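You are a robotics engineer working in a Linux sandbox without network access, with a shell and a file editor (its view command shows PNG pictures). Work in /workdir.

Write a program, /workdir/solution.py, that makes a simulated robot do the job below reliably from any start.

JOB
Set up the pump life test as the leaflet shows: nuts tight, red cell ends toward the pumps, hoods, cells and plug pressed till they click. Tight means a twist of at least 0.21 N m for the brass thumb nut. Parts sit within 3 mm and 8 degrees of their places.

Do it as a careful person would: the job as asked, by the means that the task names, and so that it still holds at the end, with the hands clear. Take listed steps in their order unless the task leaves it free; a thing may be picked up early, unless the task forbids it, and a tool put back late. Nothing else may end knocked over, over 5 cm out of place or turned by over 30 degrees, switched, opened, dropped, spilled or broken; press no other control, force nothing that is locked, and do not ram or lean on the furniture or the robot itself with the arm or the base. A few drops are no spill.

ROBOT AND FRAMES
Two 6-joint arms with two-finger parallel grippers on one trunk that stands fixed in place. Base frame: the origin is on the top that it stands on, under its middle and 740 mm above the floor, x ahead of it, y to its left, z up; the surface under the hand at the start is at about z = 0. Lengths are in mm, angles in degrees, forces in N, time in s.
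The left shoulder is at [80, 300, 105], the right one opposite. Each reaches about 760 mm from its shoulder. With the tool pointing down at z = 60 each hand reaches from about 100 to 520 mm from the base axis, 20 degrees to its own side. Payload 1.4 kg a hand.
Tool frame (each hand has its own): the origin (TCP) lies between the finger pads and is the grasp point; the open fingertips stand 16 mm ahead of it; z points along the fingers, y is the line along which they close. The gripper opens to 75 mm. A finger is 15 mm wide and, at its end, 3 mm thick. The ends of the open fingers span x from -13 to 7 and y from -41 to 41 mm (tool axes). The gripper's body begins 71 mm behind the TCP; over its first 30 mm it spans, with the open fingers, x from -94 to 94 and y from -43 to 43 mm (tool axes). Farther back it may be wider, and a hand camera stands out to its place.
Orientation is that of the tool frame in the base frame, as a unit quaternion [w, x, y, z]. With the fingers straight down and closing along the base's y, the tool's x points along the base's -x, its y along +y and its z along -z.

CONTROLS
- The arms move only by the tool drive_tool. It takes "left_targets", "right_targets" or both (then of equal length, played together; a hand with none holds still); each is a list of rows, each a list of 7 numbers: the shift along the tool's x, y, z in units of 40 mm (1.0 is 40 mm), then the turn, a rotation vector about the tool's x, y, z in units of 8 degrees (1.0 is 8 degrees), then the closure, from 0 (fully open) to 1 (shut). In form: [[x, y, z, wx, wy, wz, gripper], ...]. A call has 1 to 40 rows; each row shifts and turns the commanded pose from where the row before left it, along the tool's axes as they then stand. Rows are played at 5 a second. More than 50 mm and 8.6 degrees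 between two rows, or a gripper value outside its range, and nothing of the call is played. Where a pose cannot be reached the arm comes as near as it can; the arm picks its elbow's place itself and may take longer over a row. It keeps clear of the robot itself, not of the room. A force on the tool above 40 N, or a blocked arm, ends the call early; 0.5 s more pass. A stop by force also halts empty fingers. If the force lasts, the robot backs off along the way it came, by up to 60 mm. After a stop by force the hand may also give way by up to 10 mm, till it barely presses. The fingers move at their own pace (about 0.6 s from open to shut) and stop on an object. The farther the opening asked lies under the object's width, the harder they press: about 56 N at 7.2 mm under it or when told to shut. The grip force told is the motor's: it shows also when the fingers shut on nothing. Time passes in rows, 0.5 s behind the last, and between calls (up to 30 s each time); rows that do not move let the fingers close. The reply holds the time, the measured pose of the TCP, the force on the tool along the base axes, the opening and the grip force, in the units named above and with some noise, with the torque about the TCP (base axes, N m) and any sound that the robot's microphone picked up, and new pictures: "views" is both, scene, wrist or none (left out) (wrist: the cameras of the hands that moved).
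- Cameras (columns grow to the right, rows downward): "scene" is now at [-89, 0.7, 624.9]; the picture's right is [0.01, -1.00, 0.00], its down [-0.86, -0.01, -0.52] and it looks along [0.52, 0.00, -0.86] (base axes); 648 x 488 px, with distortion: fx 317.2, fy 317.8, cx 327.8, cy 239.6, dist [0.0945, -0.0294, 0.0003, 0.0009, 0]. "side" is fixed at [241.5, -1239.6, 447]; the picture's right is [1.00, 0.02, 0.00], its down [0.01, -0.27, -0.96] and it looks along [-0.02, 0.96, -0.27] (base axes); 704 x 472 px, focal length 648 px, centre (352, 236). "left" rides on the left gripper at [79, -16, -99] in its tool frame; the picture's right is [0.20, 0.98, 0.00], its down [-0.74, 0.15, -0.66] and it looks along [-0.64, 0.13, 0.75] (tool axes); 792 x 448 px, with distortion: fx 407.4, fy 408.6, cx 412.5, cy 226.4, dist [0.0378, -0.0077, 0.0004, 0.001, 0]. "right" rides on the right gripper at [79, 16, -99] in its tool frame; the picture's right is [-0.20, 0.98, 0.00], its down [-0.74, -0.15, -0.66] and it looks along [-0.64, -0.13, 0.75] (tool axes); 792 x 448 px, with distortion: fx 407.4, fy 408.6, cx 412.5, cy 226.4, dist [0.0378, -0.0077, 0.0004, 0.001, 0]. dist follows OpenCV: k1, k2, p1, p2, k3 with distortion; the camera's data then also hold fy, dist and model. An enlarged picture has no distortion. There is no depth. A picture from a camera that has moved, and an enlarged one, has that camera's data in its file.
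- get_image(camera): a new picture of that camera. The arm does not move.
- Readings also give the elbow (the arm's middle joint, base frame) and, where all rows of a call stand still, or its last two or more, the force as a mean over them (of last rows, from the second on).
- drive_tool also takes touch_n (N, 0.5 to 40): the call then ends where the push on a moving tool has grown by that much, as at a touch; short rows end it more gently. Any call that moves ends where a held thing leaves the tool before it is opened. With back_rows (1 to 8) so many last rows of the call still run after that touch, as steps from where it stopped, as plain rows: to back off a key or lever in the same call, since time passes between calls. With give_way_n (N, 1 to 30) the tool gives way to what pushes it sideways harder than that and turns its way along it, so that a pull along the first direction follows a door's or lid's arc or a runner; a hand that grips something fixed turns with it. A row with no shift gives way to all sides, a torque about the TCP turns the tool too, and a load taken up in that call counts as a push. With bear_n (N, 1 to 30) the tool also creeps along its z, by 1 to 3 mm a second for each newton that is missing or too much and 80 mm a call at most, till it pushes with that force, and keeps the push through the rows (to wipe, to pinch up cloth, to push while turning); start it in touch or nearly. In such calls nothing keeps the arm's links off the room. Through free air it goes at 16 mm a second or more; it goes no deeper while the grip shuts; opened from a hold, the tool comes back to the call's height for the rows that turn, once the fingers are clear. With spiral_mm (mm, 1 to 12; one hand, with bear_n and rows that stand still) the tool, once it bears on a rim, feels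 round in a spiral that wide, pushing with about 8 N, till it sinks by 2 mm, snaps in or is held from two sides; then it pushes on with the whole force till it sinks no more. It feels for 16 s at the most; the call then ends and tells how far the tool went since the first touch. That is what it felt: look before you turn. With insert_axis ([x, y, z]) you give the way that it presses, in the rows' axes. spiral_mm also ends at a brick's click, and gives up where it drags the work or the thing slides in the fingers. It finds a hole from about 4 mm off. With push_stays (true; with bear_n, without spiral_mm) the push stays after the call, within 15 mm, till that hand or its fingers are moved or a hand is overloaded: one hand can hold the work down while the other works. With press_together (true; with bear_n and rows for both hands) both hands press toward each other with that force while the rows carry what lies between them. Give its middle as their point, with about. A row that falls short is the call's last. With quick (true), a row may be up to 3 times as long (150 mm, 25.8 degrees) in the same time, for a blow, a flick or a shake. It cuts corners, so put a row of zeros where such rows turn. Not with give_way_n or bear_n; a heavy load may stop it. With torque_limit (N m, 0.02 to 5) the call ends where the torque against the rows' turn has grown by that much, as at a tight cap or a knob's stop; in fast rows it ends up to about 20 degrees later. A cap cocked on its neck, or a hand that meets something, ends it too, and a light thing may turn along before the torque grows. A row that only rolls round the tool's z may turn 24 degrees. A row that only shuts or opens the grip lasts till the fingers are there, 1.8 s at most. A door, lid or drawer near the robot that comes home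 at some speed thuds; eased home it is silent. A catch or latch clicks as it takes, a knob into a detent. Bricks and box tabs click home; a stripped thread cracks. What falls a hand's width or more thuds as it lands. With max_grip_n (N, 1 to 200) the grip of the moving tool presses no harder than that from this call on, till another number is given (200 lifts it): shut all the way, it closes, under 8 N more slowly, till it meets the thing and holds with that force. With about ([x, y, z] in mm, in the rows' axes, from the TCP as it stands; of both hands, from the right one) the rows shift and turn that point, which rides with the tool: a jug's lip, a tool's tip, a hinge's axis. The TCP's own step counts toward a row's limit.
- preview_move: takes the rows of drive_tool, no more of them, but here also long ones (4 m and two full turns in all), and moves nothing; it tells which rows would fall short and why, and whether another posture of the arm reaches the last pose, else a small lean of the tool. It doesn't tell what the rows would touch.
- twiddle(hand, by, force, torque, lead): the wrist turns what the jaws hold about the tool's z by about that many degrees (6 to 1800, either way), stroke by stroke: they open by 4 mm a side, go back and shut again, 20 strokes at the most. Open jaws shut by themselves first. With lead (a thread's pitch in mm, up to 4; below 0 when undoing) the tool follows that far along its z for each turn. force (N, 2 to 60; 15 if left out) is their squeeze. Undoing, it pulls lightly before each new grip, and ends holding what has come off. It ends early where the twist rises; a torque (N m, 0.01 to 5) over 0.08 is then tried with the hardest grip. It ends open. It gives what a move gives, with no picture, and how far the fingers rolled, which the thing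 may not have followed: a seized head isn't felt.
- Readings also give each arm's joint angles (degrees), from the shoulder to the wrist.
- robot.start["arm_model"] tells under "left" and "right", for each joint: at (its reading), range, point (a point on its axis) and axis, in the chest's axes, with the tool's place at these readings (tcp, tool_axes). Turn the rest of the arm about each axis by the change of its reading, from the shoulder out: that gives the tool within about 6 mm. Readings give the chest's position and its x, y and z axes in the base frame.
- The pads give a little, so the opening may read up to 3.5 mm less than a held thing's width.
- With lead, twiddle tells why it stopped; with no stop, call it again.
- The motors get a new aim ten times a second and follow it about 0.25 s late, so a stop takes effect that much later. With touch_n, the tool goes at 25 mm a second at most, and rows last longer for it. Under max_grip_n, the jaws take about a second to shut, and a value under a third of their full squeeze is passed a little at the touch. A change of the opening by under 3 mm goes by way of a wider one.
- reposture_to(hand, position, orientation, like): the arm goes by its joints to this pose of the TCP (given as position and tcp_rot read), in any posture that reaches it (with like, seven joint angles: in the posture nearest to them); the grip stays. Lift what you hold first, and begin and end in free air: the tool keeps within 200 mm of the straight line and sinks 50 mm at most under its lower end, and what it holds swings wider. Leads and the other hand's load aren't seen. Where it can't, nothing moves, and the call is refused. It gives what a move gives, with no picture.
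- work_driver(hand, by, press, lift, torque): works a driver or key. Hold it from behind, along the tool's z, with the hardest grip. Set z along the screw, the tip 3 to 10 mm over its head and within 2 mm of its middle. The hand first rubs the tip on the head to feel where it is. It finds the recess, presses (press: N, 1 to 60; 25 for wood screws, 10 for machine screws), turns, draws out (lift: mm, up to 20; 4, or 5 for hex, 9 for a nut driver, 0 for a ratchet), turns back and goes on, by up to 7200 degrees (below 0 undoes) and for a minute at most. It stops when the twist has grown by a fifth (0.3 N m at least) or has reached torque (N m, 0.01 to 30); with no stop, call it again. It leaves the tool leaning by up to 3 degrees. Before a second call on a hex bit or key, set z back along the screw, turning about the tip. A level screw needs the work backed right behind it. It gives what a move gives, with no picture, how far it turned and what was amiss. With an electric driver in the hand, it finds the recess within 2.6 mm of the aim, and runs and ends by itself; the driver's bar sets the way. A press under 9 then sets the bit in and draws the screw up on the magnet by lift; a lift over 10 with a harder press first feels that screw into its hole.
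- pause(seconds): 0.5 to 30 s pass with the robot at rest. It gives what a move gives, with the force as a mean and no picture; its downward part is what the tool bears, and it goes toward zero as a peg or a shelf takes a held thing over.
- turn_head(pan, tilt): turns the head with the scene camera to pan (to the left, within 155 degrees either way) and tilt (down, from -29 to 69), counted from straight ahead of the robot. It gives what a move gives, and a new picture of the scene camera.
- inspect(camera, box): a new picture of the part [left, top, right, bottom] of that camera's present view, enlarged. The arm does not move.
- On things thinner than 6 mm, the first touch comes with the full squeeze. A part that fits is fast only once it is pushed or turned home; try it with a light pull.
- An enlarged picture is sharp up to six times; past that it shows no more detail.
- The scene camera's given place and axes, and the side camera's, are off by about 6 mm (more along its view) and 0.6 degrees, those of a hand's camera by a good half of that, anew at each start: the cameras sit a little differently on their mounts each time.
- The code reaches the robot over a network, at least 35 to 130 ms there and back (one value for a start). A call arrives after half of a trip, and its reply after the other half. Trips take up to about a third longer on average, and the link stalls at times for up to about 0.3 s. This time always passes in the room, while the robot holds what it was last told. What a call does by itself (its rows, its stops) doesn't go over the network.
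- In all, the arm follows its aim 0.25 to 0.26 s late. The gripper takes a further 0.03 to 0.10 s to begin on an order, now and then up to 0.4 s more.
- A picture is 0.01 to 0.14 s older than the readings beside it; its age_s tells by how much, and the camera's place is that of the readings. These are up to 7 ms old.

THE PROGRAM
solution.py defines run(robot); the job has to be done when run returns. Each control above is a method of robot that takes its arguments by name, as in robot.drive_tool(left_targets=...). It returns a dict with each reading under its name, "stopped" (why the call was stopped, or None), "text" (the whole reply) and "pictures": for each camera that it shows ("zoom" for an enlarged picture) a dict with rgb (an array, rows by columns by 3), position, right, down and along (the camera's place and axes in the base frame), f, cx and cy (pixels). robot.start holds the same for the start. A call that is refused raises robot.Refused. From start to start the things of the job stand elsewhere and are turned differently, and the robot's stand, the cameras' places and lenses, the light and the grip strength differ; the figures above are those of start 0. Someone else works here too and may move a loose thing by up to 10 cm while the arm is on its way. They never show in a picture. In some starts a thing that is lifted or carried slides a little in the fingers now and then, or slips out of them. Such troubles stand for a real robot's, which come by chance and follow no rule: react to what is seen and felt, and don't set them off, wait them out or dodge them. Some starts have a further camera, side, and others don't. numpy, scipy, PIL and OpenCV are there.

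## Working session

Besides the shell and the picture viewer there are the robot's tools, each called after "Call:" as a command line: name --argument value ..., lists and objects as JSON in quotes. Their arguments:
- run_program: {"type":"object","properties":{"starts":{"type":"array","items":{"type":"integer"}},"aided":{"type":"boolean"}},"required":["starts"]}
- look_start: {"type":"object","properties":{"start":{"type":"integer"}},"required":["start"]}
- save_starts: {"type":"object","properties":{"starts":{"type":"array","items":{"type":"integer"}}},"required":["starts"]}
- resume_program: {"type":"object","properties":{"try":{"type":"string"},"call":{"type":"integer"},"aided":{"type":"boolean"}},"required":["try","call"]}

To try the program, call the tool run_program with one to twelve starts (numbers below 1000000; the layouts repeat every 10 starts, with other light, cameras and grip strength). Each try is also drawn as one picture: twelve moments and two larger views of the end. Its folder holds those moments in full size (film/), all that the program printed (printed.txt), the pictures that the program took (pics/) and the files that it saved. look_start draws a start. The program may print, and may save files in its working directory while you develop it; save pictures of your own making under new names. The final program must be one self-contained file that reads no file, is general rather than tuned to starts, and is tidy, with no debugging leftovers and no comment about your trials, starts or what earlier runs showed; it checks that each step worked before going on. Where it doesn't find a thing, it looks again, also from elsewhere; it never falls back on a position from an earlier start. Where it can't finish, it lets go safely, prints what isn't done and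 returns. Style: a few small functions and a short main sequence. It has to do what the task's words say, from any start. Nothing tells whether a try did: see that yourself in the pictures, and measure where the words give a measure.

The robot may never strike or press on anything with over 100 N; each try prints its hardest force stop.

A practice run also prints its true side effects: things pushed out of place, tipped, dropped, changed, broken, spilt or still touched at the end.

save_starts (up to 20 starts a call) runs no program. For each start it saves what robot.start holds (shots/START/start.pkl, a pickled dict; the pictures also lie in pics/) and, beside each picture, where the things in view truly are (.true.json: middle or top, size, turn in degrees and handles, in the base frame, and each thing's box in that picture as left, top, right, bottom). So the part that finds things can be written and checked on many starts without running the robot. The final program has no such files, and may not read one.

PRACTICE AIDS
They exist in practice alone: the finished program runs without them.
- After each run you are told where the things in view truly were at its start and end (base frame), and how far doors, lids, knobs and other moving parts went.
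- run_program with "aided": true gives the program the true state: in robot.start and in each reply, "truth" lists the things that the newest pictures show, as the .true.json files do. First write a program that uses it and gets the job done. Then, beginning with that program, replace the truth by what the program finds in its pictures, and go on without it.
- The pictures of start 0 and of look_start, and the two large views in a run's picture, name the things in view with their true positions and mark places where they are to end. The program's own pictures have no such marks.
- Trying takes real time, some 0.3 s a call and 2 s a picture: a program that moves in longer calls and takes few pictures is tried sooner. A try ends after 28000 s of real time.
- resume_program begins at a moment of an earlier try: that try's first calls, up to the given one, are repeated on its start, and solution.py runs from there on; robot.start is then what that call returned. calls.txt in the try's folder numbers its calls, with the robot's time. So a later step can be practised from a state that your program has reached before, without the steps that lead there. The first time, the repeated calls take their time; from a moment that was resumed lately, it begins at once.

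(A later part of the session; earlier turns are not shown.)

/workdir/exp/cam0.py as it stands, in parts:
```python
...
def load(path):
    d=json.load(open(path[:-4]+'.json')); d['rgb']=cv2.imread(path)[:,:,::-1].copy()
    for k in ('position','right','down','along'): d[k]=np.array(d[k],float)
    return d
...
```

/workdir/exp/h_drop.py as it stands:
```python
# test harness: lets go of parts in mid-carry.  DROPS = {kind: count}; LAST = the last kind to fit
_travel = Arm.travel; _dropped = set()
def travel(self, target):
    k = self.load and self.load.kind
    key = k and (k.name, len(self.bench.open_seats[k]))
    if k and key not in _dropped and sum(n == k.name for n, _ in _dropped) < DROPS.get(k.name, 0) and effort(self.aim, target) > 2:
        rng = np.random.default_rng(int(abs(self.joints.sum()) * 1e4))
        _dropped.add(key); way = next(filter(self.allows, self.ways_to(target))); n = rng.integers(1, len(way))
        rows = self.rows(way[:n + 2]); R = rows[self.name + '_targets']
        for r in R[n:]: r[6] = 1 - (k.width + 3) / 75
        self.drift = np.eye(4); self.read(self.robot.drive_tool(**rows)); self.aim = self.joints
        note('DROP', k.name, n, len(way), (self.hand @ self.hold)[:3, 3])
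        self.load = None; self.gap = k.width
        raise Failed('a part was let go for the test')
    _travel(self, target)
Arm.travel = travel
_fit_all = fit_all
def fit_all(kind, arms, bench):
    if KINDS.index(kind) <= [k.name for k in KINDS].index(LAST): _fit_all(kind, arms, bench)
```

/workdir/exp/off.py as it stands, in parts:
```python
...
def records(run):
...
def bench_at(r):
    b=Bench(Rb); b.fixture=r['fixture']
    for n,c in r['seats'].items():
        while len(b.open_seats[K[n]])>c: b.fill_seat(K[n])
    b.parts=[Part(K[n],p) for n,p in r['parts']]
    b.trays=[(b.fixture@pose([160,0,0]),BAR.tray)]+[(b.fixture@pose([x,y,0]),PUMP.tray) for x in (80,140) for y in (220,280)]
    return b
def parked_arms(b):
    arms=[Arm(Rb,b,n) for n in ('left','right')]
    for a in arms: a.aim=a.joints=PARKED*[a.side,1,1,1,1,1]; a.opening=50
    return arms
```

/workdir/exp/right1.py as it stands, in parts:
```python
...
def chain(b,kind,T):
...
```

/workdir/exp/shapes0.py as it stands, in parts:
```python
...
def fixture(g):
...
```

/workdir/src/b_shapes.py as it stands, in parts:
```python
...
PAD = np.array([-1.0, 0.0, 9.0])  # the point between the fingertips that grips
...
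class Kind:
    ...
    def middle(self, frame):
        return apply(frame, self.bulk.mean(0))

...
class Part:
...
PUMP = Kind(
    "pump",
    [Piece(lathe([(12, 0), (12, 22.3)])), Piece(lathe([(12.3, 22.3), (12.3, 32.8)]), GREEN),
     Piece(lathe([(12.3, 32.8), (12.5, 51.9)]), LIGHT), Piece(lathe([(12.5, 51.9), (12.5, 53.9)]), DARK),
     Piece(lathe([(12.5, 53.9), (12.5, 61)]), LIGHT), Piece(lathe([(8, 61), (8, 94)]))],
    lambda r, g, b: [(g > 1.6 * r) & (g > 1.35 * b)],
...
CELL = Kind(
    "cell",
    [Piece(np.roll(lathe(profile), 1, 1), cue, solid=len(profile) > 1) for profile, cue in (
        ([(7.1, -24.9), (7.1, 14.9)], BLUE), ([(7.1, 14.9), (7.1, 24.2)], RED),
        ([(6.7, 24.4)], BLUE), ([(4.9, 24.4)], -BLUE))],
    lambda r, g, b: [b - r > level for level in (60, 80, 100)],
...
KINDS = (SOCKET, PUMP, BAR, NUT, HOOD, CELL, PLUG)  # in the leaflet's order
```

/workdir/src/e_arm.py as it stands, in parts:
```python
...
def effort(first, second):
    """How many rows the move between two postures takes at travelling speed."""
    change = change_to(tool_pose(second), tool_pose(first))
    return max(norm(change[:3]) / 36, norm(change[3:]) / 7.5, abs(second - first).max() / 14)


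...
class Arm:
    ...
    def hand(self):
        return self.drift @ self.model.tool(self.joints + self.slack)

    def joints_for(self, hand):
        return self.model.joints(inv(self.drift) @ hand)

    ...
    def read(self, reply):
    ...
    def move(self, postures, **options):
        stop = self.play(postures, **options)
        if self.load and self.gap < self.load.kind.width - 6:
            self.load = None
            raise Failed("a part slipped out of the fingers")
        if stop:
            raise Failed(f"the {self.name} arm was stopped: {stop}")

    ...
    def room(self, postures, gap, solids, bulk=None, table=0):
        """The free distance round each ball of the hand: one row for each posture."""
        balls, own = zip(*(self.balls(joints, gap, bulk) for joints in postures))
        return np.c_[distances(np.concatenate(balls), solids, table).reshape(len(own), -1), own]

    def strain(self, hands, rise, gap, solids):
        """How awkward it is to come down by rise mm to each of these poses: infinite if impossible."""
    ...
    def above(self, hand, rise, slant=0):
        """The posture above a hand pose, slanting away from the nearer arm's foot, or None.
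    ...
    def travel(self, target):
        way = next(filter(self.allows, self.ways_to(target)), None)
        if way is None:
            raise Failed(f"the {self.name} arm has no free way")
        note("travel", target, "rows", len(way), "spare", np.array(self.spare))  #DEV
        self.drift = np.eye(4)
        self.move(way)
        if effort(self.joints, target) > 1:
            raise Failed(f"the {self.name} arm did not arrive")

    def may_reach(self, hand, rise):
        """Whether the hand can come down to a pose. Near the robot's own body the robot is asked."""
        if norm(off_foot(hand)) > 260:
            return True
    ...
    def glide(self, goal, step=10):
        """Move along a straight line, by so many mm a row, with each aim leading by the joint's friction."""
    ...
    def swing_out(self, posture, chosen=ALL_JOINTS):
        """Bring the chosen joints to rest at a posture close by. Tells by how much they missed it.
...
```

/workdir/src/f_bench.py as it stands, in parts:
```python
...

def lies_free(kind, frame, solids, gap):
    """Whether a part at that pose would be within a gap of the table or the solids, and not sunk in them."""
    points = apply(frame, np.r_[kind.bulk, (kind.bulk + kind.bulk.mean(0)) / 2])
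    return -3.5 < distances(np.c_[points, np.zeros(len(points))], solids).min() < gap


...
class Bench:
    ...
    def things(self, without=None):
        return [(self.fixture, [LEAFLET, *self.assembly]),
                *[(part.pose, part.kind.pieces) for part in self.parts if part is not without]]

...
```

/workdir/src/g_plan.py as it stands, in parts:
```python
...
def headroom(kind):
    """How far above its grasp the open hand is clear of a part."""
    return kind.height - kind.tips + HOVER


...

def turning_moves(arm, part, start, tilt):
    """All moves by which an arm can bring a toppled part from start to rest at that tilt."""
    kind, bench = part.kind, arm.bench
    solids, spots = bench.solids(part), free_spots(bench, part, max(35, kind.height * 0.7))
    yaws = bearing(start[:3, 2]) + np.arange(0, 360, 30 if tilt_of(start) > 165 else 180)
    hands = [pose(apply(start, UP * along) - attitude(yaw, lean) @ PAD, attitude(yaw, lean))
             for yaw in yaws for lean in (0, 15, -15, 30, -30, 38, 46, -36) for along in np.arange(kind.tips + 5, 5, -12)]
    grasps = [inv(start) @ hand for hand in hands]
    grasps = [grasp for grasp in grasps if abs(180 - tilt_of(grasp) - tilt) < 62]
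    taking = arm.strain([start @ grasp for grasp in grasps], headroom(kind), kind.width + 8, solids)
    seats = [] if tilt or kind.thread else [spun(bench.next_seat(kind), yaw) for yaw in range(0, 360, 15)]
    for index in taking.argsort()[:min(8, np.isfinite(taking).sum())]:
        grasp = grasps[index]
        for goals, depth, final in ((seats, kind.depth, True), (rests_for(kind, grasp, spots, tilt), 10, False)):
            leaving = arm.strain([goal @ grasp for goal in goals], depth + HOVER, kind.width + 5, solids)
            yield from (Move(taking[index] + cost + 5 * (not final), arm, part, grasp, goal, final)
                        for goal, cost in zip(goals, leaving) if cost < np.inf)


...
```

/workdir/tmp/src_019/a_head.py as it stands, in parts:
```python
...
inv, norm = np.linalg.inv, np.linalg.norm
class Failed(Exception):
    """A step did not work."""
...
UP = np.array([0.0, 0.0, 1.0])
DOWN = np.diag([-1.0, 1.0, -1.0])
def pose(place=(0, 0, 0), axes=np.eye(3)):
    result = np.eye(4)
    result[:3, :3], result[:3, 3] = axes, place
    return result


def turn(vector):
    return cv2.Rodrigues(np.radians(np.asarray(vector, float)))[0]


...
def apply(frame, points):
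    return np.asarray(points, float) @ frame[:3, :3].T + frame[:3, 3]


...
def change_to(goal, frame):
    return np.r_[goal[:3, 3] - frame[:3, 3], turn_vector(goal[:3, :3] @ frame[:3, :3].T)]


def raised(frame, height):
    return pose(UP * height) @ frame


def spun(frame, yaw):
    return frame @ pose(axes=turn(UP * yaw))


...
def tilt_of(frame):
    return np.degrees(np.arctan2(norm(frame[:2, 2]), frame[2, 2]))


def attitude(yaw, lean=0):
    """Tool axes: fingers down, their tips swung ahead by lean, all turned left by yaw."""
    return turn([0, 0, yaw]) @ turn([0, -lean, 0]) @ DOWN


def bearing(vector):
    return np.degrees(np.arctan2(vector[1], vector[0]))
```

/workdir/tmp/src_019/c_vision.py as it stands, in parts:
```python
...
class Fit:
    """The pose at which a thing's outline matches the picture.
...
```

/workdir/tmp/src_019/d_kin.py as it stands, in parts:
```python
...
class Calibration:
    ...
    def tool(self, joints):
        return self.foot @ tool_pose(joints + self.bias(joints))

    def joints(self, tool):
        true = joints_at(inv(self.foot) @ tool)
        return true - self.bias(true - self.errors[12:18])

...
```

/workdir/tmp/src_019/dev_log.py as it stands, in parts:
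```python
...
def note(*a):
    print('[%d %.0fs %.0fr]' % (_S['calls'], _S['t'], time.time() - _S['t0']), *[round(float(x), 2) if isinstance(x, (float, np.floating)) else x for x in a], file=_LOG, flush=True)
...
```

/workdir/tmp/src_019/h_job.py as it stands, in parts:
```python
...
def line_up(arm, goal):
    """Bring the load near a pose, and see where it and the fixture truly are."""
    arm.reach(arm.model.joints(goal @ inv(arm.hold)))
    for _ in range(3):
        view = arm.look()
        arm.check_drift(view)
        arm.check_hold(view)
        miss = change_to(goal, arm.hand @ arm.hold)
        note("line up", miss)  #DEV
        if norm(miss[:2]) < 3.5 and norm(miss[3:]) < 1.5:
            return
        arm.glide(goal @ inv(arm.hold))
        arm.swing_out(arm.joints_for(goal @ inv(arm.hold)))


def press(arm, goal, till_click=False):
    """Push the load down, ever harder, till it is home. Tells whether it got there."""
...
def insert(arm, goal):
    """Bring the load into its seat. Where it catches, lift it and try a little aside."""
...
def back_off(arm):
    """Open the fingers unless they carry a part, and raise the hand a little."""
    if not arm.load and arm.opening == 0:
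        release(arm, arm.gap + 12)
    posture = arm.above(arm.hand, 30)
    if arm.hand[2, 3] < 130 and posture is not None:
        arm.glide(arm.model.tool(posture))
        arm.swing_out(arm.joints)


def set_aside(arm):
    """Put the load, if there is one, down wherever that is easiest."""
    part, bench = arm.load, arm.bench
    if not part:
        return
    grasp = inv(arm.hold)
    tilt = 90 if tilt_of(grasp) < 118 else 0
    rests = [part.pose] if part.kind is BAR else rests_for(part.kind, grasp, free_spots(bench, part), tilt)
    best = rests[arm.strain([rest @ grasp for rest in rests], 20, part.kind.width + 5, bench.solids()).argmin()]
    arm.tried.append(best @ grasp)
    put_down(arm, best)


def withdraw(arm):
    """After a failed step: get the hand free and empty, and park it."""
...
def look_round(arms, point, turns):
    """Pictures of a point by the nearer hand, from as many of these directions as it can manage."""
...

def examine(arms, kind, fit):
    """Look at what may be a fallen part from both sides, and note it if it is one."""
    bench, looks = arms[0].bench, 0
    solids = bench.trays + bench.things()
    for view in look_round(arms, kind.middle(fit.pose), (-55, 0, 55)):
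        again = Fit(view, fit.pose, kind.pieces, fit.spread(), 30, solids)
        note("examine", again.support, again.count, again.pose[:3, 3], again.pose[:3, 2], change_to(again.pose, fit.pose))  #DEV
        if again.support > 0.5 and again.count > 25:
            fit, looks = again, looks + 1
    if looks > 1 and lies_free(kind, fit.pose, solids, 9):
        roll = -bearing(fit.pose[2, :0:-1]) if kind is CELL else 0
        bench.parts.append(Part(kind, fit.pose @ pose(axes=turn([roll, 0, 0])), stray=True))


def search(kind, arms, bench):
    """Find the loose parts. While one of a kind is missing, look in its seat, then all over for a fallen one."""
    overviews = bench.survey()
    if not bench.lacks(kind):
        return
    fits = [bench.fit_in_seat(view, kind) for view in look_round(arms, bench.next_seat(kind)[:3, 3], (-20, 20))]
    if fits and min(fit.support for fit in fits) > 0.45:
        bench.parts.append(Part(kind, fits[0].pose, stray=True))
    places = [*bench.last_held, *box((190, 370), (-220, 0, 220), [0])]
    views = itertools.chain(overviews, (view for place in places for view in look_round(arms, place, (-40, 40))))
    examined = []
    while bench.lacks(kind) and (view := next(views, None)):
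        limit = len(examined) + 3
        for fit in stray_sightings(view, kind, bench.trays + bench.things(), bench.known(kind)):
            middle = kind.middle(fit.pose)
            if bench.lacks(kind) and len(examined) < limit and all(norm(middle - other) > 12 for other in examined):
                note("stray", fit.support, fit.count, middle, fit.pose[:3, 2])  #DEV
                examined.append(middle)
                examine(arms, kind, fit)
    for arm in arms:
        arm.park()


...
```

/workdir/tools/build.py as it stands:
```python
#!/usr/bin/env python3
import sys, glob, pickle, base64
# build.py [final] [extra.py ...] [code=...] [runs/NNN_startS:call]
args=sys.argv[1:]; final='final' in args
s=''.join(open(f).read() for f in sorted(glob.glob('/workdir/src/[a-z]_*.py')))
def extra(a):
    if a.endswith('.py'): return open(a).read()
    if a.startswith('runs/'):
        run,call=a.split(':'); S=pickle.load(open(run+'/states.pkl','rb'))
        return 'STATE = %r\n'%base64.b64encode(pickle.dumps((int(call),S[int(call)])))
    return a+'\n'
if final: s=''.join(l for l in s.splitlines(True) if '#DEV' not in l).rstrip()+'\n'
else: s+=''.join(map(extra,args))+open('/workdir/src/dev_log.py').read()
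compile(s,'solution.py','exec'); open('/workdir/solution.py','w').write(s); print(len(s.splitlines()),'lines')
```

```bash
cd /workdir && cp -r src tmp/src_020 && python3 - <<'E'
import sys; sys.path.insert(0,'tools'); from ed import sub
sub('h_job.py',
('def examine(arms, kind, fit):','def search('),
'''def examine(arms, kind, fit):
    """Look at what may be a fallen part from three sides. If it is one, note it, the right way round."""
    bench = arms[0].bench
    solids = bench.trays + bench.things()
    views = list(look_round(arms, kind.middle(fit.pose), (-55, 0, 55)))
    pivot = next(piece.middle for piece in kind.pieces if piece.cue is not None)
    guesses = [fit.pose, fit.pose @ pose(2 * pivot, DOWN)] if kind.round else [fit.pose]
    fits = max((list(follow(views, kind, guess, fit.spread(), solids)) for guess in guesses),
               key=lambda fits: sum(fit.support for fit in fits))
    if len(fits) > 1 and lies_free(kind, fits[-1].pose, solids, 9):
        roll = -bearing(fits[-1].pose[2, :0:-1]) if kind is CELL else 0
        bench.parts.append(Part(kind, fits[-1].pose @ pose(axes=turn([roll, 0, 0])), stray=True))


''',
('    posture = arm.above(arm.hand, 30)\n','def set_aside'),
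'''    for _ in range(3):
        posture = arm.above(arm.hand, 30)
        if arm.hand[2, 3] > 130 or posture is None:
            return
        arm.glide(arm.model.tool(posture))
        if effort(arm.joints, posture) < 0.5:
            break
        arm.aim = arm.joints
    arm.swing_out(arm.joints)


''',
'''        arm.swing_out(arm.joints_for(goal @ inv(arm.hold)))
''','''        arm.swing_out(arm.joints_for(goal @ inv(arm.hold)))
    if norm(change_to(goal, arm.hand @ arm.hold)[:3]) > 12:
        raise Failed(f"the {arm.load.kind.name} has run into something")
''')
sub('f_bench.py','def lies_free(','''def follow(views, kind, guess, spread, solids):
    """Fits of a part in those of the views that show it, each beginning where the last one ended."""
    for view in views:
        fit = Fit(view, guess, kind.pieces, spread, 30, solids)
        note("examine", fit.support, fit.count, fit.pose[:3, 3], fit.pose[:3, 2], change_to(fit.pose, guess))  #DEV
        if fit.support > 0.5 and fit.count > 25:
            guess, spread = fit.pose, fit.spread()
            yield fit


def lies_free(''')
sub('e_arm.py','''        if effort(self.joints, target) > 1:
            raise Failed''','''        if effort(self.joints, target) > 1:
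            note("LATE", self.joints - target)  #DEV
            self.move([target] * 3)
        if effort(self.joints, target) > 1:
            self.aim = self.joints
            raise Failed''')
sub('g_plan.py',('    yaws = bearing(start[:3, 2]) + np.arange','    seats = [] if tilt'),
'''    grasps = [grasp for grasp in toppled_grasps(kind, start) if abs(180 - tilt_of(grasp) - tilt) < 62]
    taking = arm.strain([start @ grasp for grasp in grasps], headroom(kind), kind.width + 8, solids)
    taking += [6 * abs((start @ grasp)[2, 1]) for grasp in grasps]
''','def turning_moves(','''def toppled_grasps(kind, frame):
    """Grasps across a round part that lies on its side or stands on its head."""
    lying = tilt_of(frame) < 165
    for yaw, lean, roll, along in itertools.product(range(0, 360, 180 if lying else 30), (0, 15, -15, 30, -30, 38, 46, -36),
                                                    (0, 15, -15) if lying else [0], np.arange(kind.tips + 5, 5, -12)):
        axes = attitude(bearing(frame[:3, 2]) + yaw, lean)
        yield inv(spun(frame, roll)) @ pose(apply(frame, UP * along) - axes @ PAD, axes)


def turning_moves(''')
E
cat > exp/right2.py <<'E'
__name__='x'
exec(open('/workdir/exp/right1.py').read())
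r=[r for r in records('runs/020_start235') if r['call']==650][0]
for dx in (0,-4,15):
  for y in (34,90,-20):
    for ax in ((.13,-.99,0),(0,1,0)):
        b=bench_at(r); b.parts=[p for p in b.parts if p.kind is not PUMP]
        print(dx,y,ax,chain(b,PUMP,lying(PUMP,(411+dx,y,12.5),ax)),flush=True)
E
timeout 560 python3 exp/right2.py
```

```text
0 34 (0.13, -0.99, 0)  NONE 1s
0 34 (0, 1, 0)  NONE 1s
0 90 (0.13, -0.99, 0)  NONE 1s
0 90 (0, 1, 0)  NONE 1s
0 -20 (0.13, -0.99, 0)  NONE 1s
0 -20 (0, 1, 0)  NONE 1s
-4 34 (0.13, -0.99, 0)  NONE 1s
-4 34 (0, 1, 0)  NONE 1s
-4 90 (0.13, -0.99, 0)  NONE 1s
-4 90 (0, 1, 0)  NONE 1s
-4 -20 (0.13, -0.99, 0)  NONE 1s
-4 -20 (0, 1, 0)  NONE 1s
15 34 (0.13, -0.99, 0) 
   [r [ 230. -293.] c9.9 along 20 lean 38->-40 tilt 12 p1 1s]
   [r seat c2.2 along 46 lean 16->22 tilt 0 p2 0s]
15 34 (0, 1, 0) 
   [l seat c10.2 along 44 lean 38->-52 tilt 0 p0 0s]
15 90 (0.13, -0.99, 0) 
   [r [ 225. -285.] c11.7 along 44 lean 38->-52 tilt 0 p1 0s]
   [r seat c2.2 along 46 lean 22->22 tilt 0 p1 0s]
15 90 (0, 1, 0) 
   [l seat c10.1 along 44 lean 38->-52 tilt 0 p0 1s]
15 -20 (0.13, -0.99, 0) 
   [r seat c14.9 along 32 lean -29->60 tilt 0 p0 0s]
15 -20 (0, 1, 0) 
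   [r [ 185. -262.] c9.9 along 8 lean 15->15 tilt 90 p2 1s]
   [r seat c4.6 along 44 lean -30->60 tilt 0 p1 0s]
```

```bash
cd /workdir && cat > exp/right3.py <<'E'
__name__='x'
exec(open('/workdir/exp/right1.py').read())
np.set_printoptions(precision=1,suppress=True,linewidth=200)
r=[r for r in records('runs/020_start235') if r['call']==650][0]
b=bench_at(r); b.parts=[p for p in b.parts if p.kind is not PUMP]; print(b.fixture[:3,3])
T=lying(PUMP,(411,34,12.5),(.13,-.99,0)); print(apply(inv(b.fixture),[411,34,12.5]))
for a in parked_arms(b):
  for roll in (0,8,-8,15,-15,22,-22,30,-30):
    best=[]
    for yaw in (0,180):
      for lean in (0,15,-15,30,-30,38,46,55):
        for along in (44,32,20,8):
            axes=attitude(bearing(T[:3,2])+yaw,lean); g=inv(spun(T,roll))@pose(apply(T,UP*along)-axes@PAD,axes); h=T@g
            way=[a.model.joints(raised(h,z)) for z in (0,15,30,45,63)]
            if min(map(leeway,way))<1.5: continue
            R=a.room(way,32.5,b.solids(),table=-4); i=np.unravel_index(R.argmin(),R.shape)
            best.append((round(R.min(),1),yaw,lean,along,int(i[0]),int(i[1]),round(R[0].min(),1)))
    print(a.name,roll,sorted(best)[-1:] , max(x[-1] for x in best) if best else None)
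E
python3 exp/right3.py
```

```text
[313.8  46.7   0. ]
[ 97.3 -12.3  12.5]
left 0 [(np.float64(-2.8), 0, 15, 44, 0, 17, np.float64(-2.8))] -2.8
left 8 [(np.float64(-3.2), 0, 38, 44, 0, 17, np.float64(-3.2))] -3.2
left -8 [(np.float64(-7.8), 0, 0, 32, 1, 34, np.float64(-7.8))] -7.8
left 15 [(np.float64(-1.2), 0, 15, 20, 0, 17, np.float64(-1.2))] -1.2
left -15 [(np.float64(-15.9), 0, 38, 8, 1, 31, np.float64(-14.5))] -14.5
left 22 [(np.float64(1.8), 180, -15, 8, 0, 1, np.float64(1.8))] 1.8
left -22 [(np.float64(-13.1), 0, 46, 8, 1, 30, np.float64(-13.1))] -13.1
left 30 [(np.float64(0.5), 0, 38, 44, 0, 0, np.float64(0.5))] 0.5
left -30 [(np.float64(-15.2), 0, 38, 8, 0, 31, np.float64(-15.2))] -15.2
right 0 [(np.float64(-2.1), 180, 46, 44, 0, 42, np.float64(-2.1))] -2.1
right 8 [(np.float64(-2.5), 180, 30, 44, 0, 0, np.float64(-2.5))] -2.5
right -8 [(np.float64(-8.6), 180, 46, 32, 0, 42, np.float64(-8.6))] -8.6
right 15 [(np.float64(-2.5), 180, 38, 44, 0, 0, np.float64(-2.5))] -2.5
right -15 [(np.float64(-14.8), 180, 15, 8, 0, 39, np.float64(-14.8))] -14.8
right 22 [(np.float64(-0.7), 180, 46, 44, 0, 26, np.float64(-0.7))] -0.7
right -22 [(np.float64(-14.9), 0, -30, 32, 1, 37, np.float64(-14.7))] -14.7
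right 30 [(np.float64(-7.3), 180, 55, 32, 0, 33, np.float64(-7.3))] -7.3
right -30 [(np.float64(-16.8), 180, 15, 32, 0, 36, np.float64(-16.8))] -16.8
```

```bash
cd /workdir && grep -n "toppled_grasps" -A9 src/g_plan.py | head -30 && sed -i 's/(0, 15, -15) if lying else \[0\]/(0, 12, -12, 23, -23) if lying else [0]/' src/g_plan.py && timeout 560 python3 exp/right2.py
```

```text
93:def toppled_grasps(kind, frame):
94-    """Grasps across a round part that lies on its side or stands on its head."""
95-    lying = tilt_of(frame) < 165
96-    for yaw, lean, roll, along in itertools.product(range(0, 360, 180 if lying else 30), (0, 15, -15, 30, -30, 38, 46, -36),
97-                                                    (0, 15, -15) if lying else [0], np.arange(kind.tips + 5, 5, -12)):
98-        axes = attitude(bearing(frame[:3, 2]) + yaw, lean)
99-        yield inv(spun(frame, roll)) @ pose(apply(frame, UP * along) - axes @ PAD, axes)
100-
101-
102-def turning_moves(arm, part, start, tilt):
--
106:    grasps = [grasp for grasp in toppled_grasps(kind, start) if abs(180 - tilt_of(grasp) - tilt) < 62]
107-    taking = arm.strain([start @ grasp for grasp in grasps], headroom(kind), kind.width + 8, solids)
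108-    taking += [6 * abs((start @ grasp)[2, 1]) for grasp in grasps]
109-    seats = [] if tilt or kind.thread else [spun(bench.next_seat(kind), yaw) for yaw in range(0, 360, 15)]
110-    for index in taking.argsort()[:min(8, np.isfinite(taking).sum())]:
111-        grasp = grasps[index]
112-        for goals, depth, final in ((seats, kind.depth, True), (rests_for(kind, grasp, spots, tilt), 10, False)):
113-            leaving = arm.strain([goal @ grasp for goal in goals], depth + HOVER, kind.width + 5, solids)
114-            yield from (Move(taking[index] + cost + 5 * (not final), arm, part, grasp, goal, final)
115-                        for goal, cost in zip(goals, leaving) if cost < np.inf)
0 34 (0.13, -0.99, 0) 
   [l [112. 115.] c12.4 along 32 lean 27->30 tilt 90 p3 2s]
   [r [ 225. -285.] c7.6 along 44 lean 38->-52 tilt 0 p2 1s]
   [r seat c2.1 along 46 lean 22->22 tilt 0 p1 0s]
0 34 (0, 1, 0)  NONE 2s
0 90 (0.13, -0.99, 0) 
   [l [112. 115.] c12.5 along 32 lean 27->30 tilt 90 p3 2s]
   [r [ 225. -285.] c7.6 along 44 lean 38->-52 tilt 0 p2 1s]
   [r seat c2.1 along 46 lean 22->22 tilt 0 p1 0s]
0 90 (0, 1, 0)  NONE 2s
0 -20 (0.13, -0.99, 0) 
   [l [245. 277.] c12.7 along 8 lean 27->30 tilt 90 p2 2s]
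   [l seat c7.5 along 32 lean -27->60 tilt 0 p1 0s]
0 -20 (0, 1, 0)  NONE 2s
-4 34 (0.13, -0.99, 0) 
   [l [112. 115.] c12.2 along 32 lean 27->30 tilt 90 p3 2s]
   [r [ 225. -285.] c7.6 along 44 lean 38->-52 tilt 0 p2 1s]
   [r seat c2.1 along 46 lean 22->22 tilt 0 p1 0s]
-4 34 (0, 1, 0)  NONE 1s
-4 90 (0.13, -0.99, 0) 
   [l [112. 115.] c12.3 along 44 lean 27->30 tilt 90 p3 2s]
   [r [ 225. -285.] c7.6 along 44 lean 38->-52 tilt 0 p2 1s]
   [r seat c2.1 along 46 lean 22->22 tilt 0 p1 0s]
-4 90 (0, 1, 0)  NONE 2s
-4 -20 (0.13, -0.99, 0) 
   [l [112. 115.] c12.5 along 32 lean 27->30 tilt 90 p3 2s]
   [r [ 225. -285.] c7.6 along 44 lean 38->-52 tilt 0 p2 1s]
   [r seat c2.1 along 46 lean 22->22 tilt 0 p1 0s]
-4 -20 (0, 1, 0)  NONE 2s
15 34 (0.13, -0.99, 0) 
   [r [ 230. -293.] c9.9 along 20 lean 38->-40 tilt 12 p1 1s]
   [r seat c2.2 along 46 lean 16->22 tilt 0 p2 0s]
15 34 (0, 1, 0) 
   [l seat c10.2 along 44 lean 38->-52 tilt 0 p0 1s]
15 90 (0.13, -0.99, 0) 
   [r [ 225. -285.] c11.7 along 44 lean 38->-52 tilt 0 p1 0s]
   [r seat c2.2 along 46 lean 22->22 tilt 0 p1 0s]
15 90 (0, 1, 0) 
   [l seat c10.1 along 44 lean 38->-52 tilt 0 p0 1s]
15 -20 (0.13, -0.99, 0) 
   [r [ 230. -293.] c9.7 along 20 lean 38->-40 tilt 12 p1 1s]
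   [r seat c2.2 along 46 lean 16->22 tilt 0 p2 0s]
15 -20 (0, 1, 0) 
   [l [195. 295.] c14.6 along 44 lean 29->-48 tilt 12 p1 0s]
   [l seat c1.1 along 46 lean 12->22 tilt 0 p2 0s]
```

```bash
cd /workdir && python3 - <<'E'
import sys; sys.path.insert(0,'tools'); from ed import sub
sub('g_plan.py',('def toppled_grasps(','def turning_moves('),'''def toppled_grasps(kind, frame):
    """Grasps across a round part that stands on its head or lies, then also skewed away from a neighbour."""
    yaws, rolls = ((0, 180), (0, 12, -12, 23, -23)) if tilt_of(frame) < 165 else (range(0, 360, 30), [0])
    leans, places = (0, 15, -15, 30, -30, 38, 46, -36), np.arange(kind.tips + 5, 5, -12)
    for yaw, roll, lean, along in itertools.product(yaws, rolls, leans, places):
        axes = turn(frame[:3, 2] * roll) @ attitude(bearing(frame[:3, 2]) + yaw, lean)
        yield inv(frame) @ pose(apply(frame, UP * along) - axes @ (PAD + [0, 6 * axes[2, 1], 0]), axes)


''')
E
timeout 560 python3 exp/right2.py | cut -c1-100 | head -40
```

```text
0 34 (0.13, -0.99, 0)  NONE 1s
0 34 (0, 1, 0)  NONE 2s
0 90 (0.13, -0.99, 0) 
   [l [235. 308.] c13.8 along 32 lean -27->-30 tilt 90 p4 2s]
   [l [195. 285.] c8.2 along 44 lean 38->-52 tilt 0 p2 1s]
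   [l seat c1.0 along 46 lean 22->22 tilt 0 p1 0s]
0 90 (0, 1, 0)  NONE 2s
0 -20 (0.13, -0.99, 0)  NONE 2s
0 -20 (0, 1, 0)  NONE 2s
-4 34 (0.13, -0.99, 0) 
   [l [235. 308.] c14.8 along 8 lean -14->-15 tilt 90 p4 2s]
   [l [195. 285.] c8.2 along 44 lean 38->-52 tilt 0 p2 1s]
   [l seat c1.0 along 46 lean 22->22 tilt 0 p1 0s]
-4 34 (0, 1, 0)  NONE 1s
-4 90 (0.13, -0.99, 0) 
   [l [235. 308.] c13.8 along 32 lean -27->-30 tilt 90 p4 2s]
   [l [195. 285.] c8.2 along 44 lean 38->-52 tilt 0 p2 1s]
   [l seat c1.0 along 46 lean 22->22 tilt 0 p1 0s]
-4 90 (0, 1, 0)  NONE 2s
-4 -20 (0.13, -0.99, 0)  NONE 2s
-4 -20 (0, 1, 0)  NONE 2s
15 34 (0.13, -0.99, 0) 
   [r [ 230. -293.] c9.9 along 20 lean 38->-40 tilt 12 p1 1s]
   [r seat c2.2 along 46 lean 16->22 tilt 0 p2 0s]
15 34 (0, 1, 0) 
   [l seat c10.2 along 44 lean 38->-52 tilt 0 p0 0s]
15 90 (0.13, -0.99, 0) 
   [r [ 225. -285.] c11.7 along 44 lean 38->-52 tilt 0 p1 0s]
   [r seat c2.2 along 46 lean 22->22 tilt 0 p1 0s]
15 90 (0, 1, 0) 
   [l seat c10.1 along 44 lean 38->-52 tilt 0 p0 1s]
15 -20 (0.13, -0.99, 0) 
   [r [ 230. -293.] c9.7 along 20 lean 38->-40 tilt 12 p1 1s]
   [r seat c2.2 along 46 lean 16->22 tilt 0 p2 0s]
15 -20 (0, 1, 0) 
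   [r [ 185. -262.] c9.9 along 8 lean 15->15 tilt 90 p2 1s]
   [r seat c4.6 along 44 lean -30->60 tilt 0 p1 1s]
```

```bash
cd /workdir && cat > exp/right3.py <<'E'
__name__='x'
exec(open('/workdir/exp/right1.py').read())
r=[r for r in records('runs/020_start235') if r['call']==650][0]
b=bench_at(r); b.parts=[p for p in b.parts if p.kind is not PUMP]; print(bearing(b.fixture[:3,0]))
for fx,ax in ((93,-1),(93,1),(98,1),(98,-1)):
 T=b.fixture@lying(PUMP,(fx,-12,12.5),(0,ax,0)); print('==',fx,ax)
 for a in parked_arms(b):
  out=[]
  for roll in (0,12,23):
   for off in (0,2.3):
    best=[]
    for yaw in (0,180):
      for lean in (0,15,-15,30,-30,38,46):
        for along in (44,32,20,8):
            axes=turn(b.fixture[:3,1]*roll)@attitude(bearing(T[:3,2])+yaw,lean); h=pose(apply(T,UP*along)-axes@PAD+[off,0,0],axes)
            way=[a.model.joints(raised(h,z)) for z in (0,15,30,45,63)]
            if min(map(leeway,way))<1.5: continue
            R=a.room(way,32.5,b.solids(),table=-4); R[:,34:]-=2; i=np.unravel_index(R.argmin(),R.shape)
            best.append((R.min(),yaw,lean,along,int(i[0]),int(i[1])))
    out.append('r%d o%.0f: %.1f l%d h%d b%d'%(roll,off,max(best)[0],max(best)[2],*max(best)[4:]))
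  print(a.name,' | '.join(out))
E
python3 exp/right3.py
```

```text
-0.22597833640154477
== 93 -1
left r0 o0: -6.3 l46 h0 b17 | r0 o2: -4.0 l46 h0 b17 | r12 o0: -1.4 l-15 h0 b1 | r12 o2: -1.4 l-15 h0 b1 | r23 o0: 0.1 l38 h0 b17 | r23 o2: 0.1 l38 h0 b17
right r0 o0: -7.9 l30 h0 b36 | r0 o2: -6.4 l46 h0 b39 | r12 o0: -3.2 l30 h0 b0 | r12 o2: -3.2 l30 h0 b0 | r23 o0: 0.1 l38 h0 b0 | r23 o2: 0.1 l38 h0 b0
== 93 1
left r0 o0: -7.9 l30 h0 b34 | r0 o2: -6.5 l15 h0 b34 | r12 o0: -1.4 l-15 h0 b1 | r12 o2: -1.4 l-15 h0 b1 | r23 o0: 0.1 l38 h0 b17 | r23 o2: 0.1 l38 h0 b17
right r0 o0: -7.1 l46 h0 b36 | r0 o2: -5.2 l46 h0 b36 | r12 o0: -3.2 l30 h0 b0 | r12 o2: -3.2 l30 h0 b0 | r23 o0: 0.1 l38 h0 b0 | r23 o2: 0.1 l38 h0 b0
== 98 1
left r0 o0: -3.9 l15 h0 b34 | r0 o2: -1.7 l15 h0 b34 | r12 o0: -1.4 l-15 h0 b1 | r12 o2: 0.5 l-15 h0 b1 | r23 o0: 0.1 l38 h0 b17 | r23 o2: 0.1 l38 h0 b17
right r0 o0: -2.8 l46 h0 b36 | r0 o2: -0.7 l46 h0 b36 | r12 o0: -2.1 l30 h0 b0 | r12 o2: 0.2 l30 h0 b0 | r23 o0: 0.1 l38 h0 b0 | r23 o2: 0.1 l38 h0 b0
== 98 -1
left r0 o0: -1.9 l46 h0 b19 | r0 o2: -0.7 l30 h0 b37 | r12 o0: -1.4 l-15 h0 b1 | r12 o2: 0.5 l-15 h0 b1 | r23 o0: 0.1 l38 h0 b17 | r23 o2: 0.1 l38 h0 b17
right r0 o0: -4.1 l30 h0 b39 | r0 o2: -1.9 l30 h0 b39 | r12 o0: -2.1 l30 h0 b0 | r12 o2: 0.2 l30 h0 b0 | r23 o0: 0.1 l38 h0 b0 | r23 o2: -1.3 l46 h0 b26
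```

```bash
cd /workdir && python3 - <<'E'
import sys; sys.path.insert(0,'tools'); from ed import sub
sub('g_plan.py','''        yield inv(frame) @ pose(apply(frame, UP * along) - axes @ (PAD + [0, 6 * axes[2, 1], 0]), axes)
''','''        skew = 4 * axes[2, 1]
        yield inv(frame) @ pose(apply(frame, UP * along) - axes @ (PAD + [0, skew, abs(skew)]), axes)
''')
E
timeout 560 python3 exp/right2.py | cut -c1-100 | head -48
```

```text
0 34 (0.13, -0.99, 0) 
   [l [112. 115.] c12.2 along 31 lean 27->30 tilt 90 p3 2s]
   [r [ 225. -285.] c7.6 along 44 lean 38->-52 tilt 0 p2 1s]
   [r seat c2.1 along 46 lean 22->22 tilt 0 p1 0s]
0 34 (0, 1, 0) 
   [l seat c13.4 along 45 lean 35->-52 tilt 0 p0 0s]
0 90 (0.13, -0.99, 0) 
   [l [112. 115.] c12.2 along 43 lean 35->38 tilt 90 p3 2s]
   [r [ 225. -285.] c7.6 along 44 lean 38->-52 tilt 0 p2 1s]
   [r seat c2.1 along 46 lean 22->22 tilt 0 p1 0s]
0 90 (0, 1, 0) 
   [l seat c14.1 along 45 lean 35->-52 tilt 0 p0 0s]
0 -20 (0.13, -0.99, 0) 
   [l [245. 277.] c12.5 along 7 lean 27->30 tilt 90 p2 2s]
   [l seat c6.4 along 45 lean -27->60 tilt 0 p1 1s]
0 -20 (0, 1, 0) 
   [l seat c13.9 along 45 lean 35->-52 tilt 0 p0 0s]
-4 34 (0.13, -0.99, 0) 
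   [l [112. 115.] c11.8 along 31 lean 27->30 tilt 90 p3 2s]
   [r [ 225. -285.] c7.6 along 44 lean 38->-52 tilt 0 p2 1s]
   [r seat c2.1 along 46 lean 22->22 tilt 0 p1 0s]
-4 34 (0, 1, 0) 
   [l seat c13.0 along 45 lean 35->-52 tilt 0 p0 0s]
-4 90 (0.13, -0.99, 0) 
   [l [112. 115.] c12.0 along 43 lean 35->38 tilt 90 p3 2s]
   [r [ 225. -285.] c7.6 along 44 lean 38->-52 tilt 0 p2 1s]
   [r seat c2.1 along 46 lean 22->22 tilt 0 p1 0s]
-4 90 (0, 1, 0) 
   [l seat c13.2 along 45 lean 35->-52 tilt 0 p0 0s]
-4 -20 (0.13, -0.99, 0) 
   [l [245. 277.] c12.2 along 7 lean 27->30 tilt 90 p2 2s]
   [l seat c6.4 along 45 lean -27->60 tilt 0 p1 1s]
-4 -20 (0, 1, 0) 
   [l seat c13.3 along 45 lean 35->-52 tilt 0 p0 1s]
15 34 (0.13, -0.99, 0) 
   [r [ 230. -293.] c9.9 along 20 lean 38->-40 tilt 12 p1 1s]
   [r seat c2.2 along 46 lean 16->22 tilt 0 p2 0s]
15 34 (0, 1, 0) 
   [l seat c10.2 along 44 lean 38->-52 tilt 0 p0 1s]
15 90 (0.13, -0.99, 0) 
   [r [ 225. -285.] c11.7 along 44 lean 38->-52 tilt 0 p1 0s]
   [r seat c2.2 along 46 lean 22->22 tilt 0 p1 0s]
15 90 (0, 1, 0) 
   [l seat c10.1 along 44 lean 38->-52 tilt 0 p0 1s]
15 -20 (0.13, -0.99, 0) 
   [r [ 230. -293.] c9.7 along 20 lean 38->-40 tilt 12 p1 1s]
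   [r seat c2.2 along 46 lean 16->22 tilt 0 p2 0s]
15 -20 (0, 1, 0) 
```

```bash
cd /workdir && grep -l "left the tool" runs/*/log.txt | while read f; do echo == $f; grep -B3 -m2 "slipped out" $f | cut -c1-250; done | head -50; grep -h "^\[.*hold" runs/01[5-9]*/log.txt | awk '$6!=0' | cut -c1-200 | head -20
```

```text
== runs/009_start102/log.txt
== runs/015_start200/log.txt
== runs/015_start201/log.txt
== runs/017_start220/log.txt
[291 437s 370r] glide [ 0.  0. 18.] miss [ 1.03 -0.18  3.31 -0.08 -0.32 -0.02]
[291 437s 370r] travel [-46.64  26.35 -12.78 -33.77 -10.74 -20.62] rows 10 spare [ 0.71 16.75  8.29]
[292 439s 371r]    REPLY {'stopped': 'stopped in row 9 (left hand): the held thing left the tool; the commanded pose is now the measured one', 'stopped in row 9 (left hand)': 'the held thing left the tool; the commanded pose is now the measured one'}
[292 439s 371r] FAILED a part slipped out of the fingers ['fit_all', 'carry_out', 'seat', 'insert', 'line_up', 'reach', 'travel', 'move']
== runs/017_start221/log.txt
== runs/017_start222/log.txt
[197 302s 273r] glide [ 0.  0. 18.] miss [ 0.74 -0.06  0.56 -0.02  0.05  0.11]
[197 302s 274r] travel [-54.05  33.47 -24.15 -34.46   1.76   5.22] rows 17 spare [ 1.   16.75  8.29]
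[198 304s 275r]    REPLY {'stopped': 'stopped in row 9 (left hand): the held thing left the tool; the commanded pose is now the measured one', 'stopped in row 9 (left hand)': 'the held thing left the tool; the commanded pose is now the measured one'}
[198 304s 275r] FAILED a part slipped out of the fingers ['fit_all', 'carry_out', 'seat', 'insert', 'line_up', 'reach', 'travel', 'move']
== runs/017_start223/log.txt
== runs/017_start224/log.txt
== runs/017_start225/log.txt
== runs/017_start226/log.txt
== runs/017_start227/log.txt
== runs/017_start228/log.txt
== runs/018_start220/log.txt
== runs/019_start230/log.txt
== runs/019_start232/log.txt
== runs/019_start233/log.txt
== runs/019_start235/log.txt
== runs/019_start237/log.txt
== runs/019_start238/log.txt
== runs/019_start239/log.txt
[73 118s 113r] hold socket (0.58, 61, array([-0.2 ,  0.09, -0.27, -0.02, -0.19,  0.01])) (0.73, 77, array([-1.  ,  0.16,  0.54, -0.  , -2.73, -0.  ]))
[76 122s 116r] hold socket (0.72, 77, array([-0.  , -0.  ,  0.01, -0.01,  0.01,  0.01])) (0.72, 77, array([-0.01,  0.  ,  0.02, -0.02, -0.01,  0.02]))
[103 166s 157r] hold socket (0.56, 61, array([-0.01,  0.06, -0.2 , -0.02, -0.18,  0.02])) (0.68, 75, array([-0.79,  0.16,  0.66, -0.03, -2.38,  0.01]))
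[106 170s 161r] hold socket (0.7, 76, array([ 0.01,  0.  , -0.  , -0.01, -0.01,  0.01])) (0.7, 76, array([ 0.03,  0.  , -0.03, -0.03, -0.01,  0.02]))
[129 208s 200r] hold socket (0.54, 58, array([-0.4 , -0.05, -0.16,  0.  , -0.11,  0.  ])) (0.69, 74, array([-1.2 , -0.02,  0.64,  0.02, -2.48, -0.  ]))
[132 211s 206r] hold socket (0.72, 77, array([ 0.  ,  0.01,  0.  ,  0.01, -0.03, -0.  ])) (0.71, 76, array([-0.  ,  0.01,  0.01,  0.02, -0.05, -0.01]))
[168 286s 286r] hold socket (0.68, 85, array([-0.76, -0.01, -0.29,  0.  ,  0.06,  0.01])) (0.7, 89, array([-0.72, -0.14, -1.08, -0.02, -1.26, -0.02]))
[188 328s 323r] hold socket (0.51, 55, array([-1.08, -0.24, -0.05,  0.01, -0.53, -0.01])) (0.72, 81, array([-1.36, -0.11, -1.03,  0.01, -2.54, -0.02]))
[191 332s 328r] hold socket (0.71, 80, array([-0.  ,  0.01,  0.02,  0.01,  0.01, -0.01])) (0.71, 80, array([-0.03, -0.  ,  0.06,  0.02,  0.01, -0.03]))
[214 379s 367r] hold pump (0.9, 91, array([-0.06,  0.09, -0.07,  0.01,  0.24, -0.01])) (0.9, 91, array([ 0.35,  0.03, -0.47,  0.07,  0.63, -0.07]))
[238 421s 400r] hold pump (0.91, 91, array([-0.05,  0.22, -0.06,  0.05,  0.17, -0.04])) (0.91, 91, array([ 0.26,  0.14, -0.33,  0.12,  0.48, -0.14]))
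[262 464s 434r] hold pump (0.86, 88, array([-0.24,  0.34, -0.06,  0.05,  0.23, -0.04])) (0.85, 87, array([-0.07,  0.35,  0.28,  0.13,  0.91, -0.15]))
[287 508s 467r] hold pump (0.91, 92, array([-0.66,  0.19, -0.12,  0.04,  0.35, -0.03])) (0.92, 93, array([-0.4 ,  0.13, -0.41,  0.09,  0.57, -0.11]))
[307 541s 500r] hold bar (0.78, 690, array([ 0.04,  0.03,  0.19,  0.09, -0.04, -0.08])) (0.78, 690, array([ 0.04,  0.03,  0.2 ,  0.12, -0.04, -0.09]))
[333 596s 559r] hold nut (1.0, 62, array([-1.46, -0.28, -0.27, -0.  ,  0.03,  0.  ])) (0.99, 62, array([-1.19, -0.26, -0.66, -0.01,  0.22,  0.01]))
[352 634s 596r] hold nut (0.39, 24, array([-0.33,  0.11,  0.  ,  0.  ,  0.1 , -0.  ])) (0.38, 23, array([-0.26,  0.21,  0.12,  0.01,  1.22, -0.  ]))
[355 638s 601r] hold nut (0.42, 25, array([-0.29,  0.24,  0.02,  0.01,  0.1 , -0.  ])) (0.41, 24, array([-0.3 ,  0.29,  0.28,  0.01,  1.81, -0.  ]))
[366 653s 620r] hold nut (0.46, 27, array([-0.06,  0.1 ,  0.07,  0.  ,  0.11, -0.  ])) (0.45, 26, array([-0.45,  0.13,  0.71,  0.  ,  0.77, -0.01]))
[515 942s 957r] hold hood (0.52, 50, array([-0.48, -0.24, -0.17, -0.04,  0.03,  0.03])) (0.76, 73, array([ 0.54,  0.09, -2.72, -0.08,  1.22,  0.08]))
[518 946s 962r] hold hood (0.74, 71, array([-0.  ,  0.01, -0.03, -0.03, -0.01,  0.02])) (0.74, 72, array([ 0.05,  0.04, -0.25, -0.02, -0.13,  0.02]))
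```

```bash
cd /workdir && python3 - <<'E'
s=open('exp/h_drop.py').read()
s=s[:s.index('_fit_all = fit_all')]+'''_fit_all = fit_all
_nm = next_move; _stuck = {}
class Stuck(Exception): pass
def next_move(arms, bench, kind):
    try: return _nm(arms, bench, kind)
    except Failed as e:
        _stuck[kind.name] = _stuck.get(kind.name, 0) + 1
        if _stuck[kind.name] > 1: raise Stuck(str(e))
        raise
def fit_all(kind, arms, bench):
    i = KINDS.index(kind)
    if i > [k.name for k in KINDS].index(LAST) or (i < 5 and any(bench.open_seats[k] for k in KINDS[:min(i, 3)])): return
    try: _fit_all(kind, arms, bench)
    except (Failed, Stuck) as e:
        note('GIVEUP', kind.name, e); print('GIVEUP', kind.name, e)
        for a in arms: withdraw(a)
'''
s=s.replace("raise Failed('a part was let go for the test')","raise Failed('TEST ' + k.name)")
open('exp/h_drop.py','w').write(s)
E
python3 tools/build.py "DROPS=dict(socket=1,pump=1,nut=1,hood=1,cell=1,plug=1); LAST='plug'" exp/h_drop.py
```

```text
1786 lines
```

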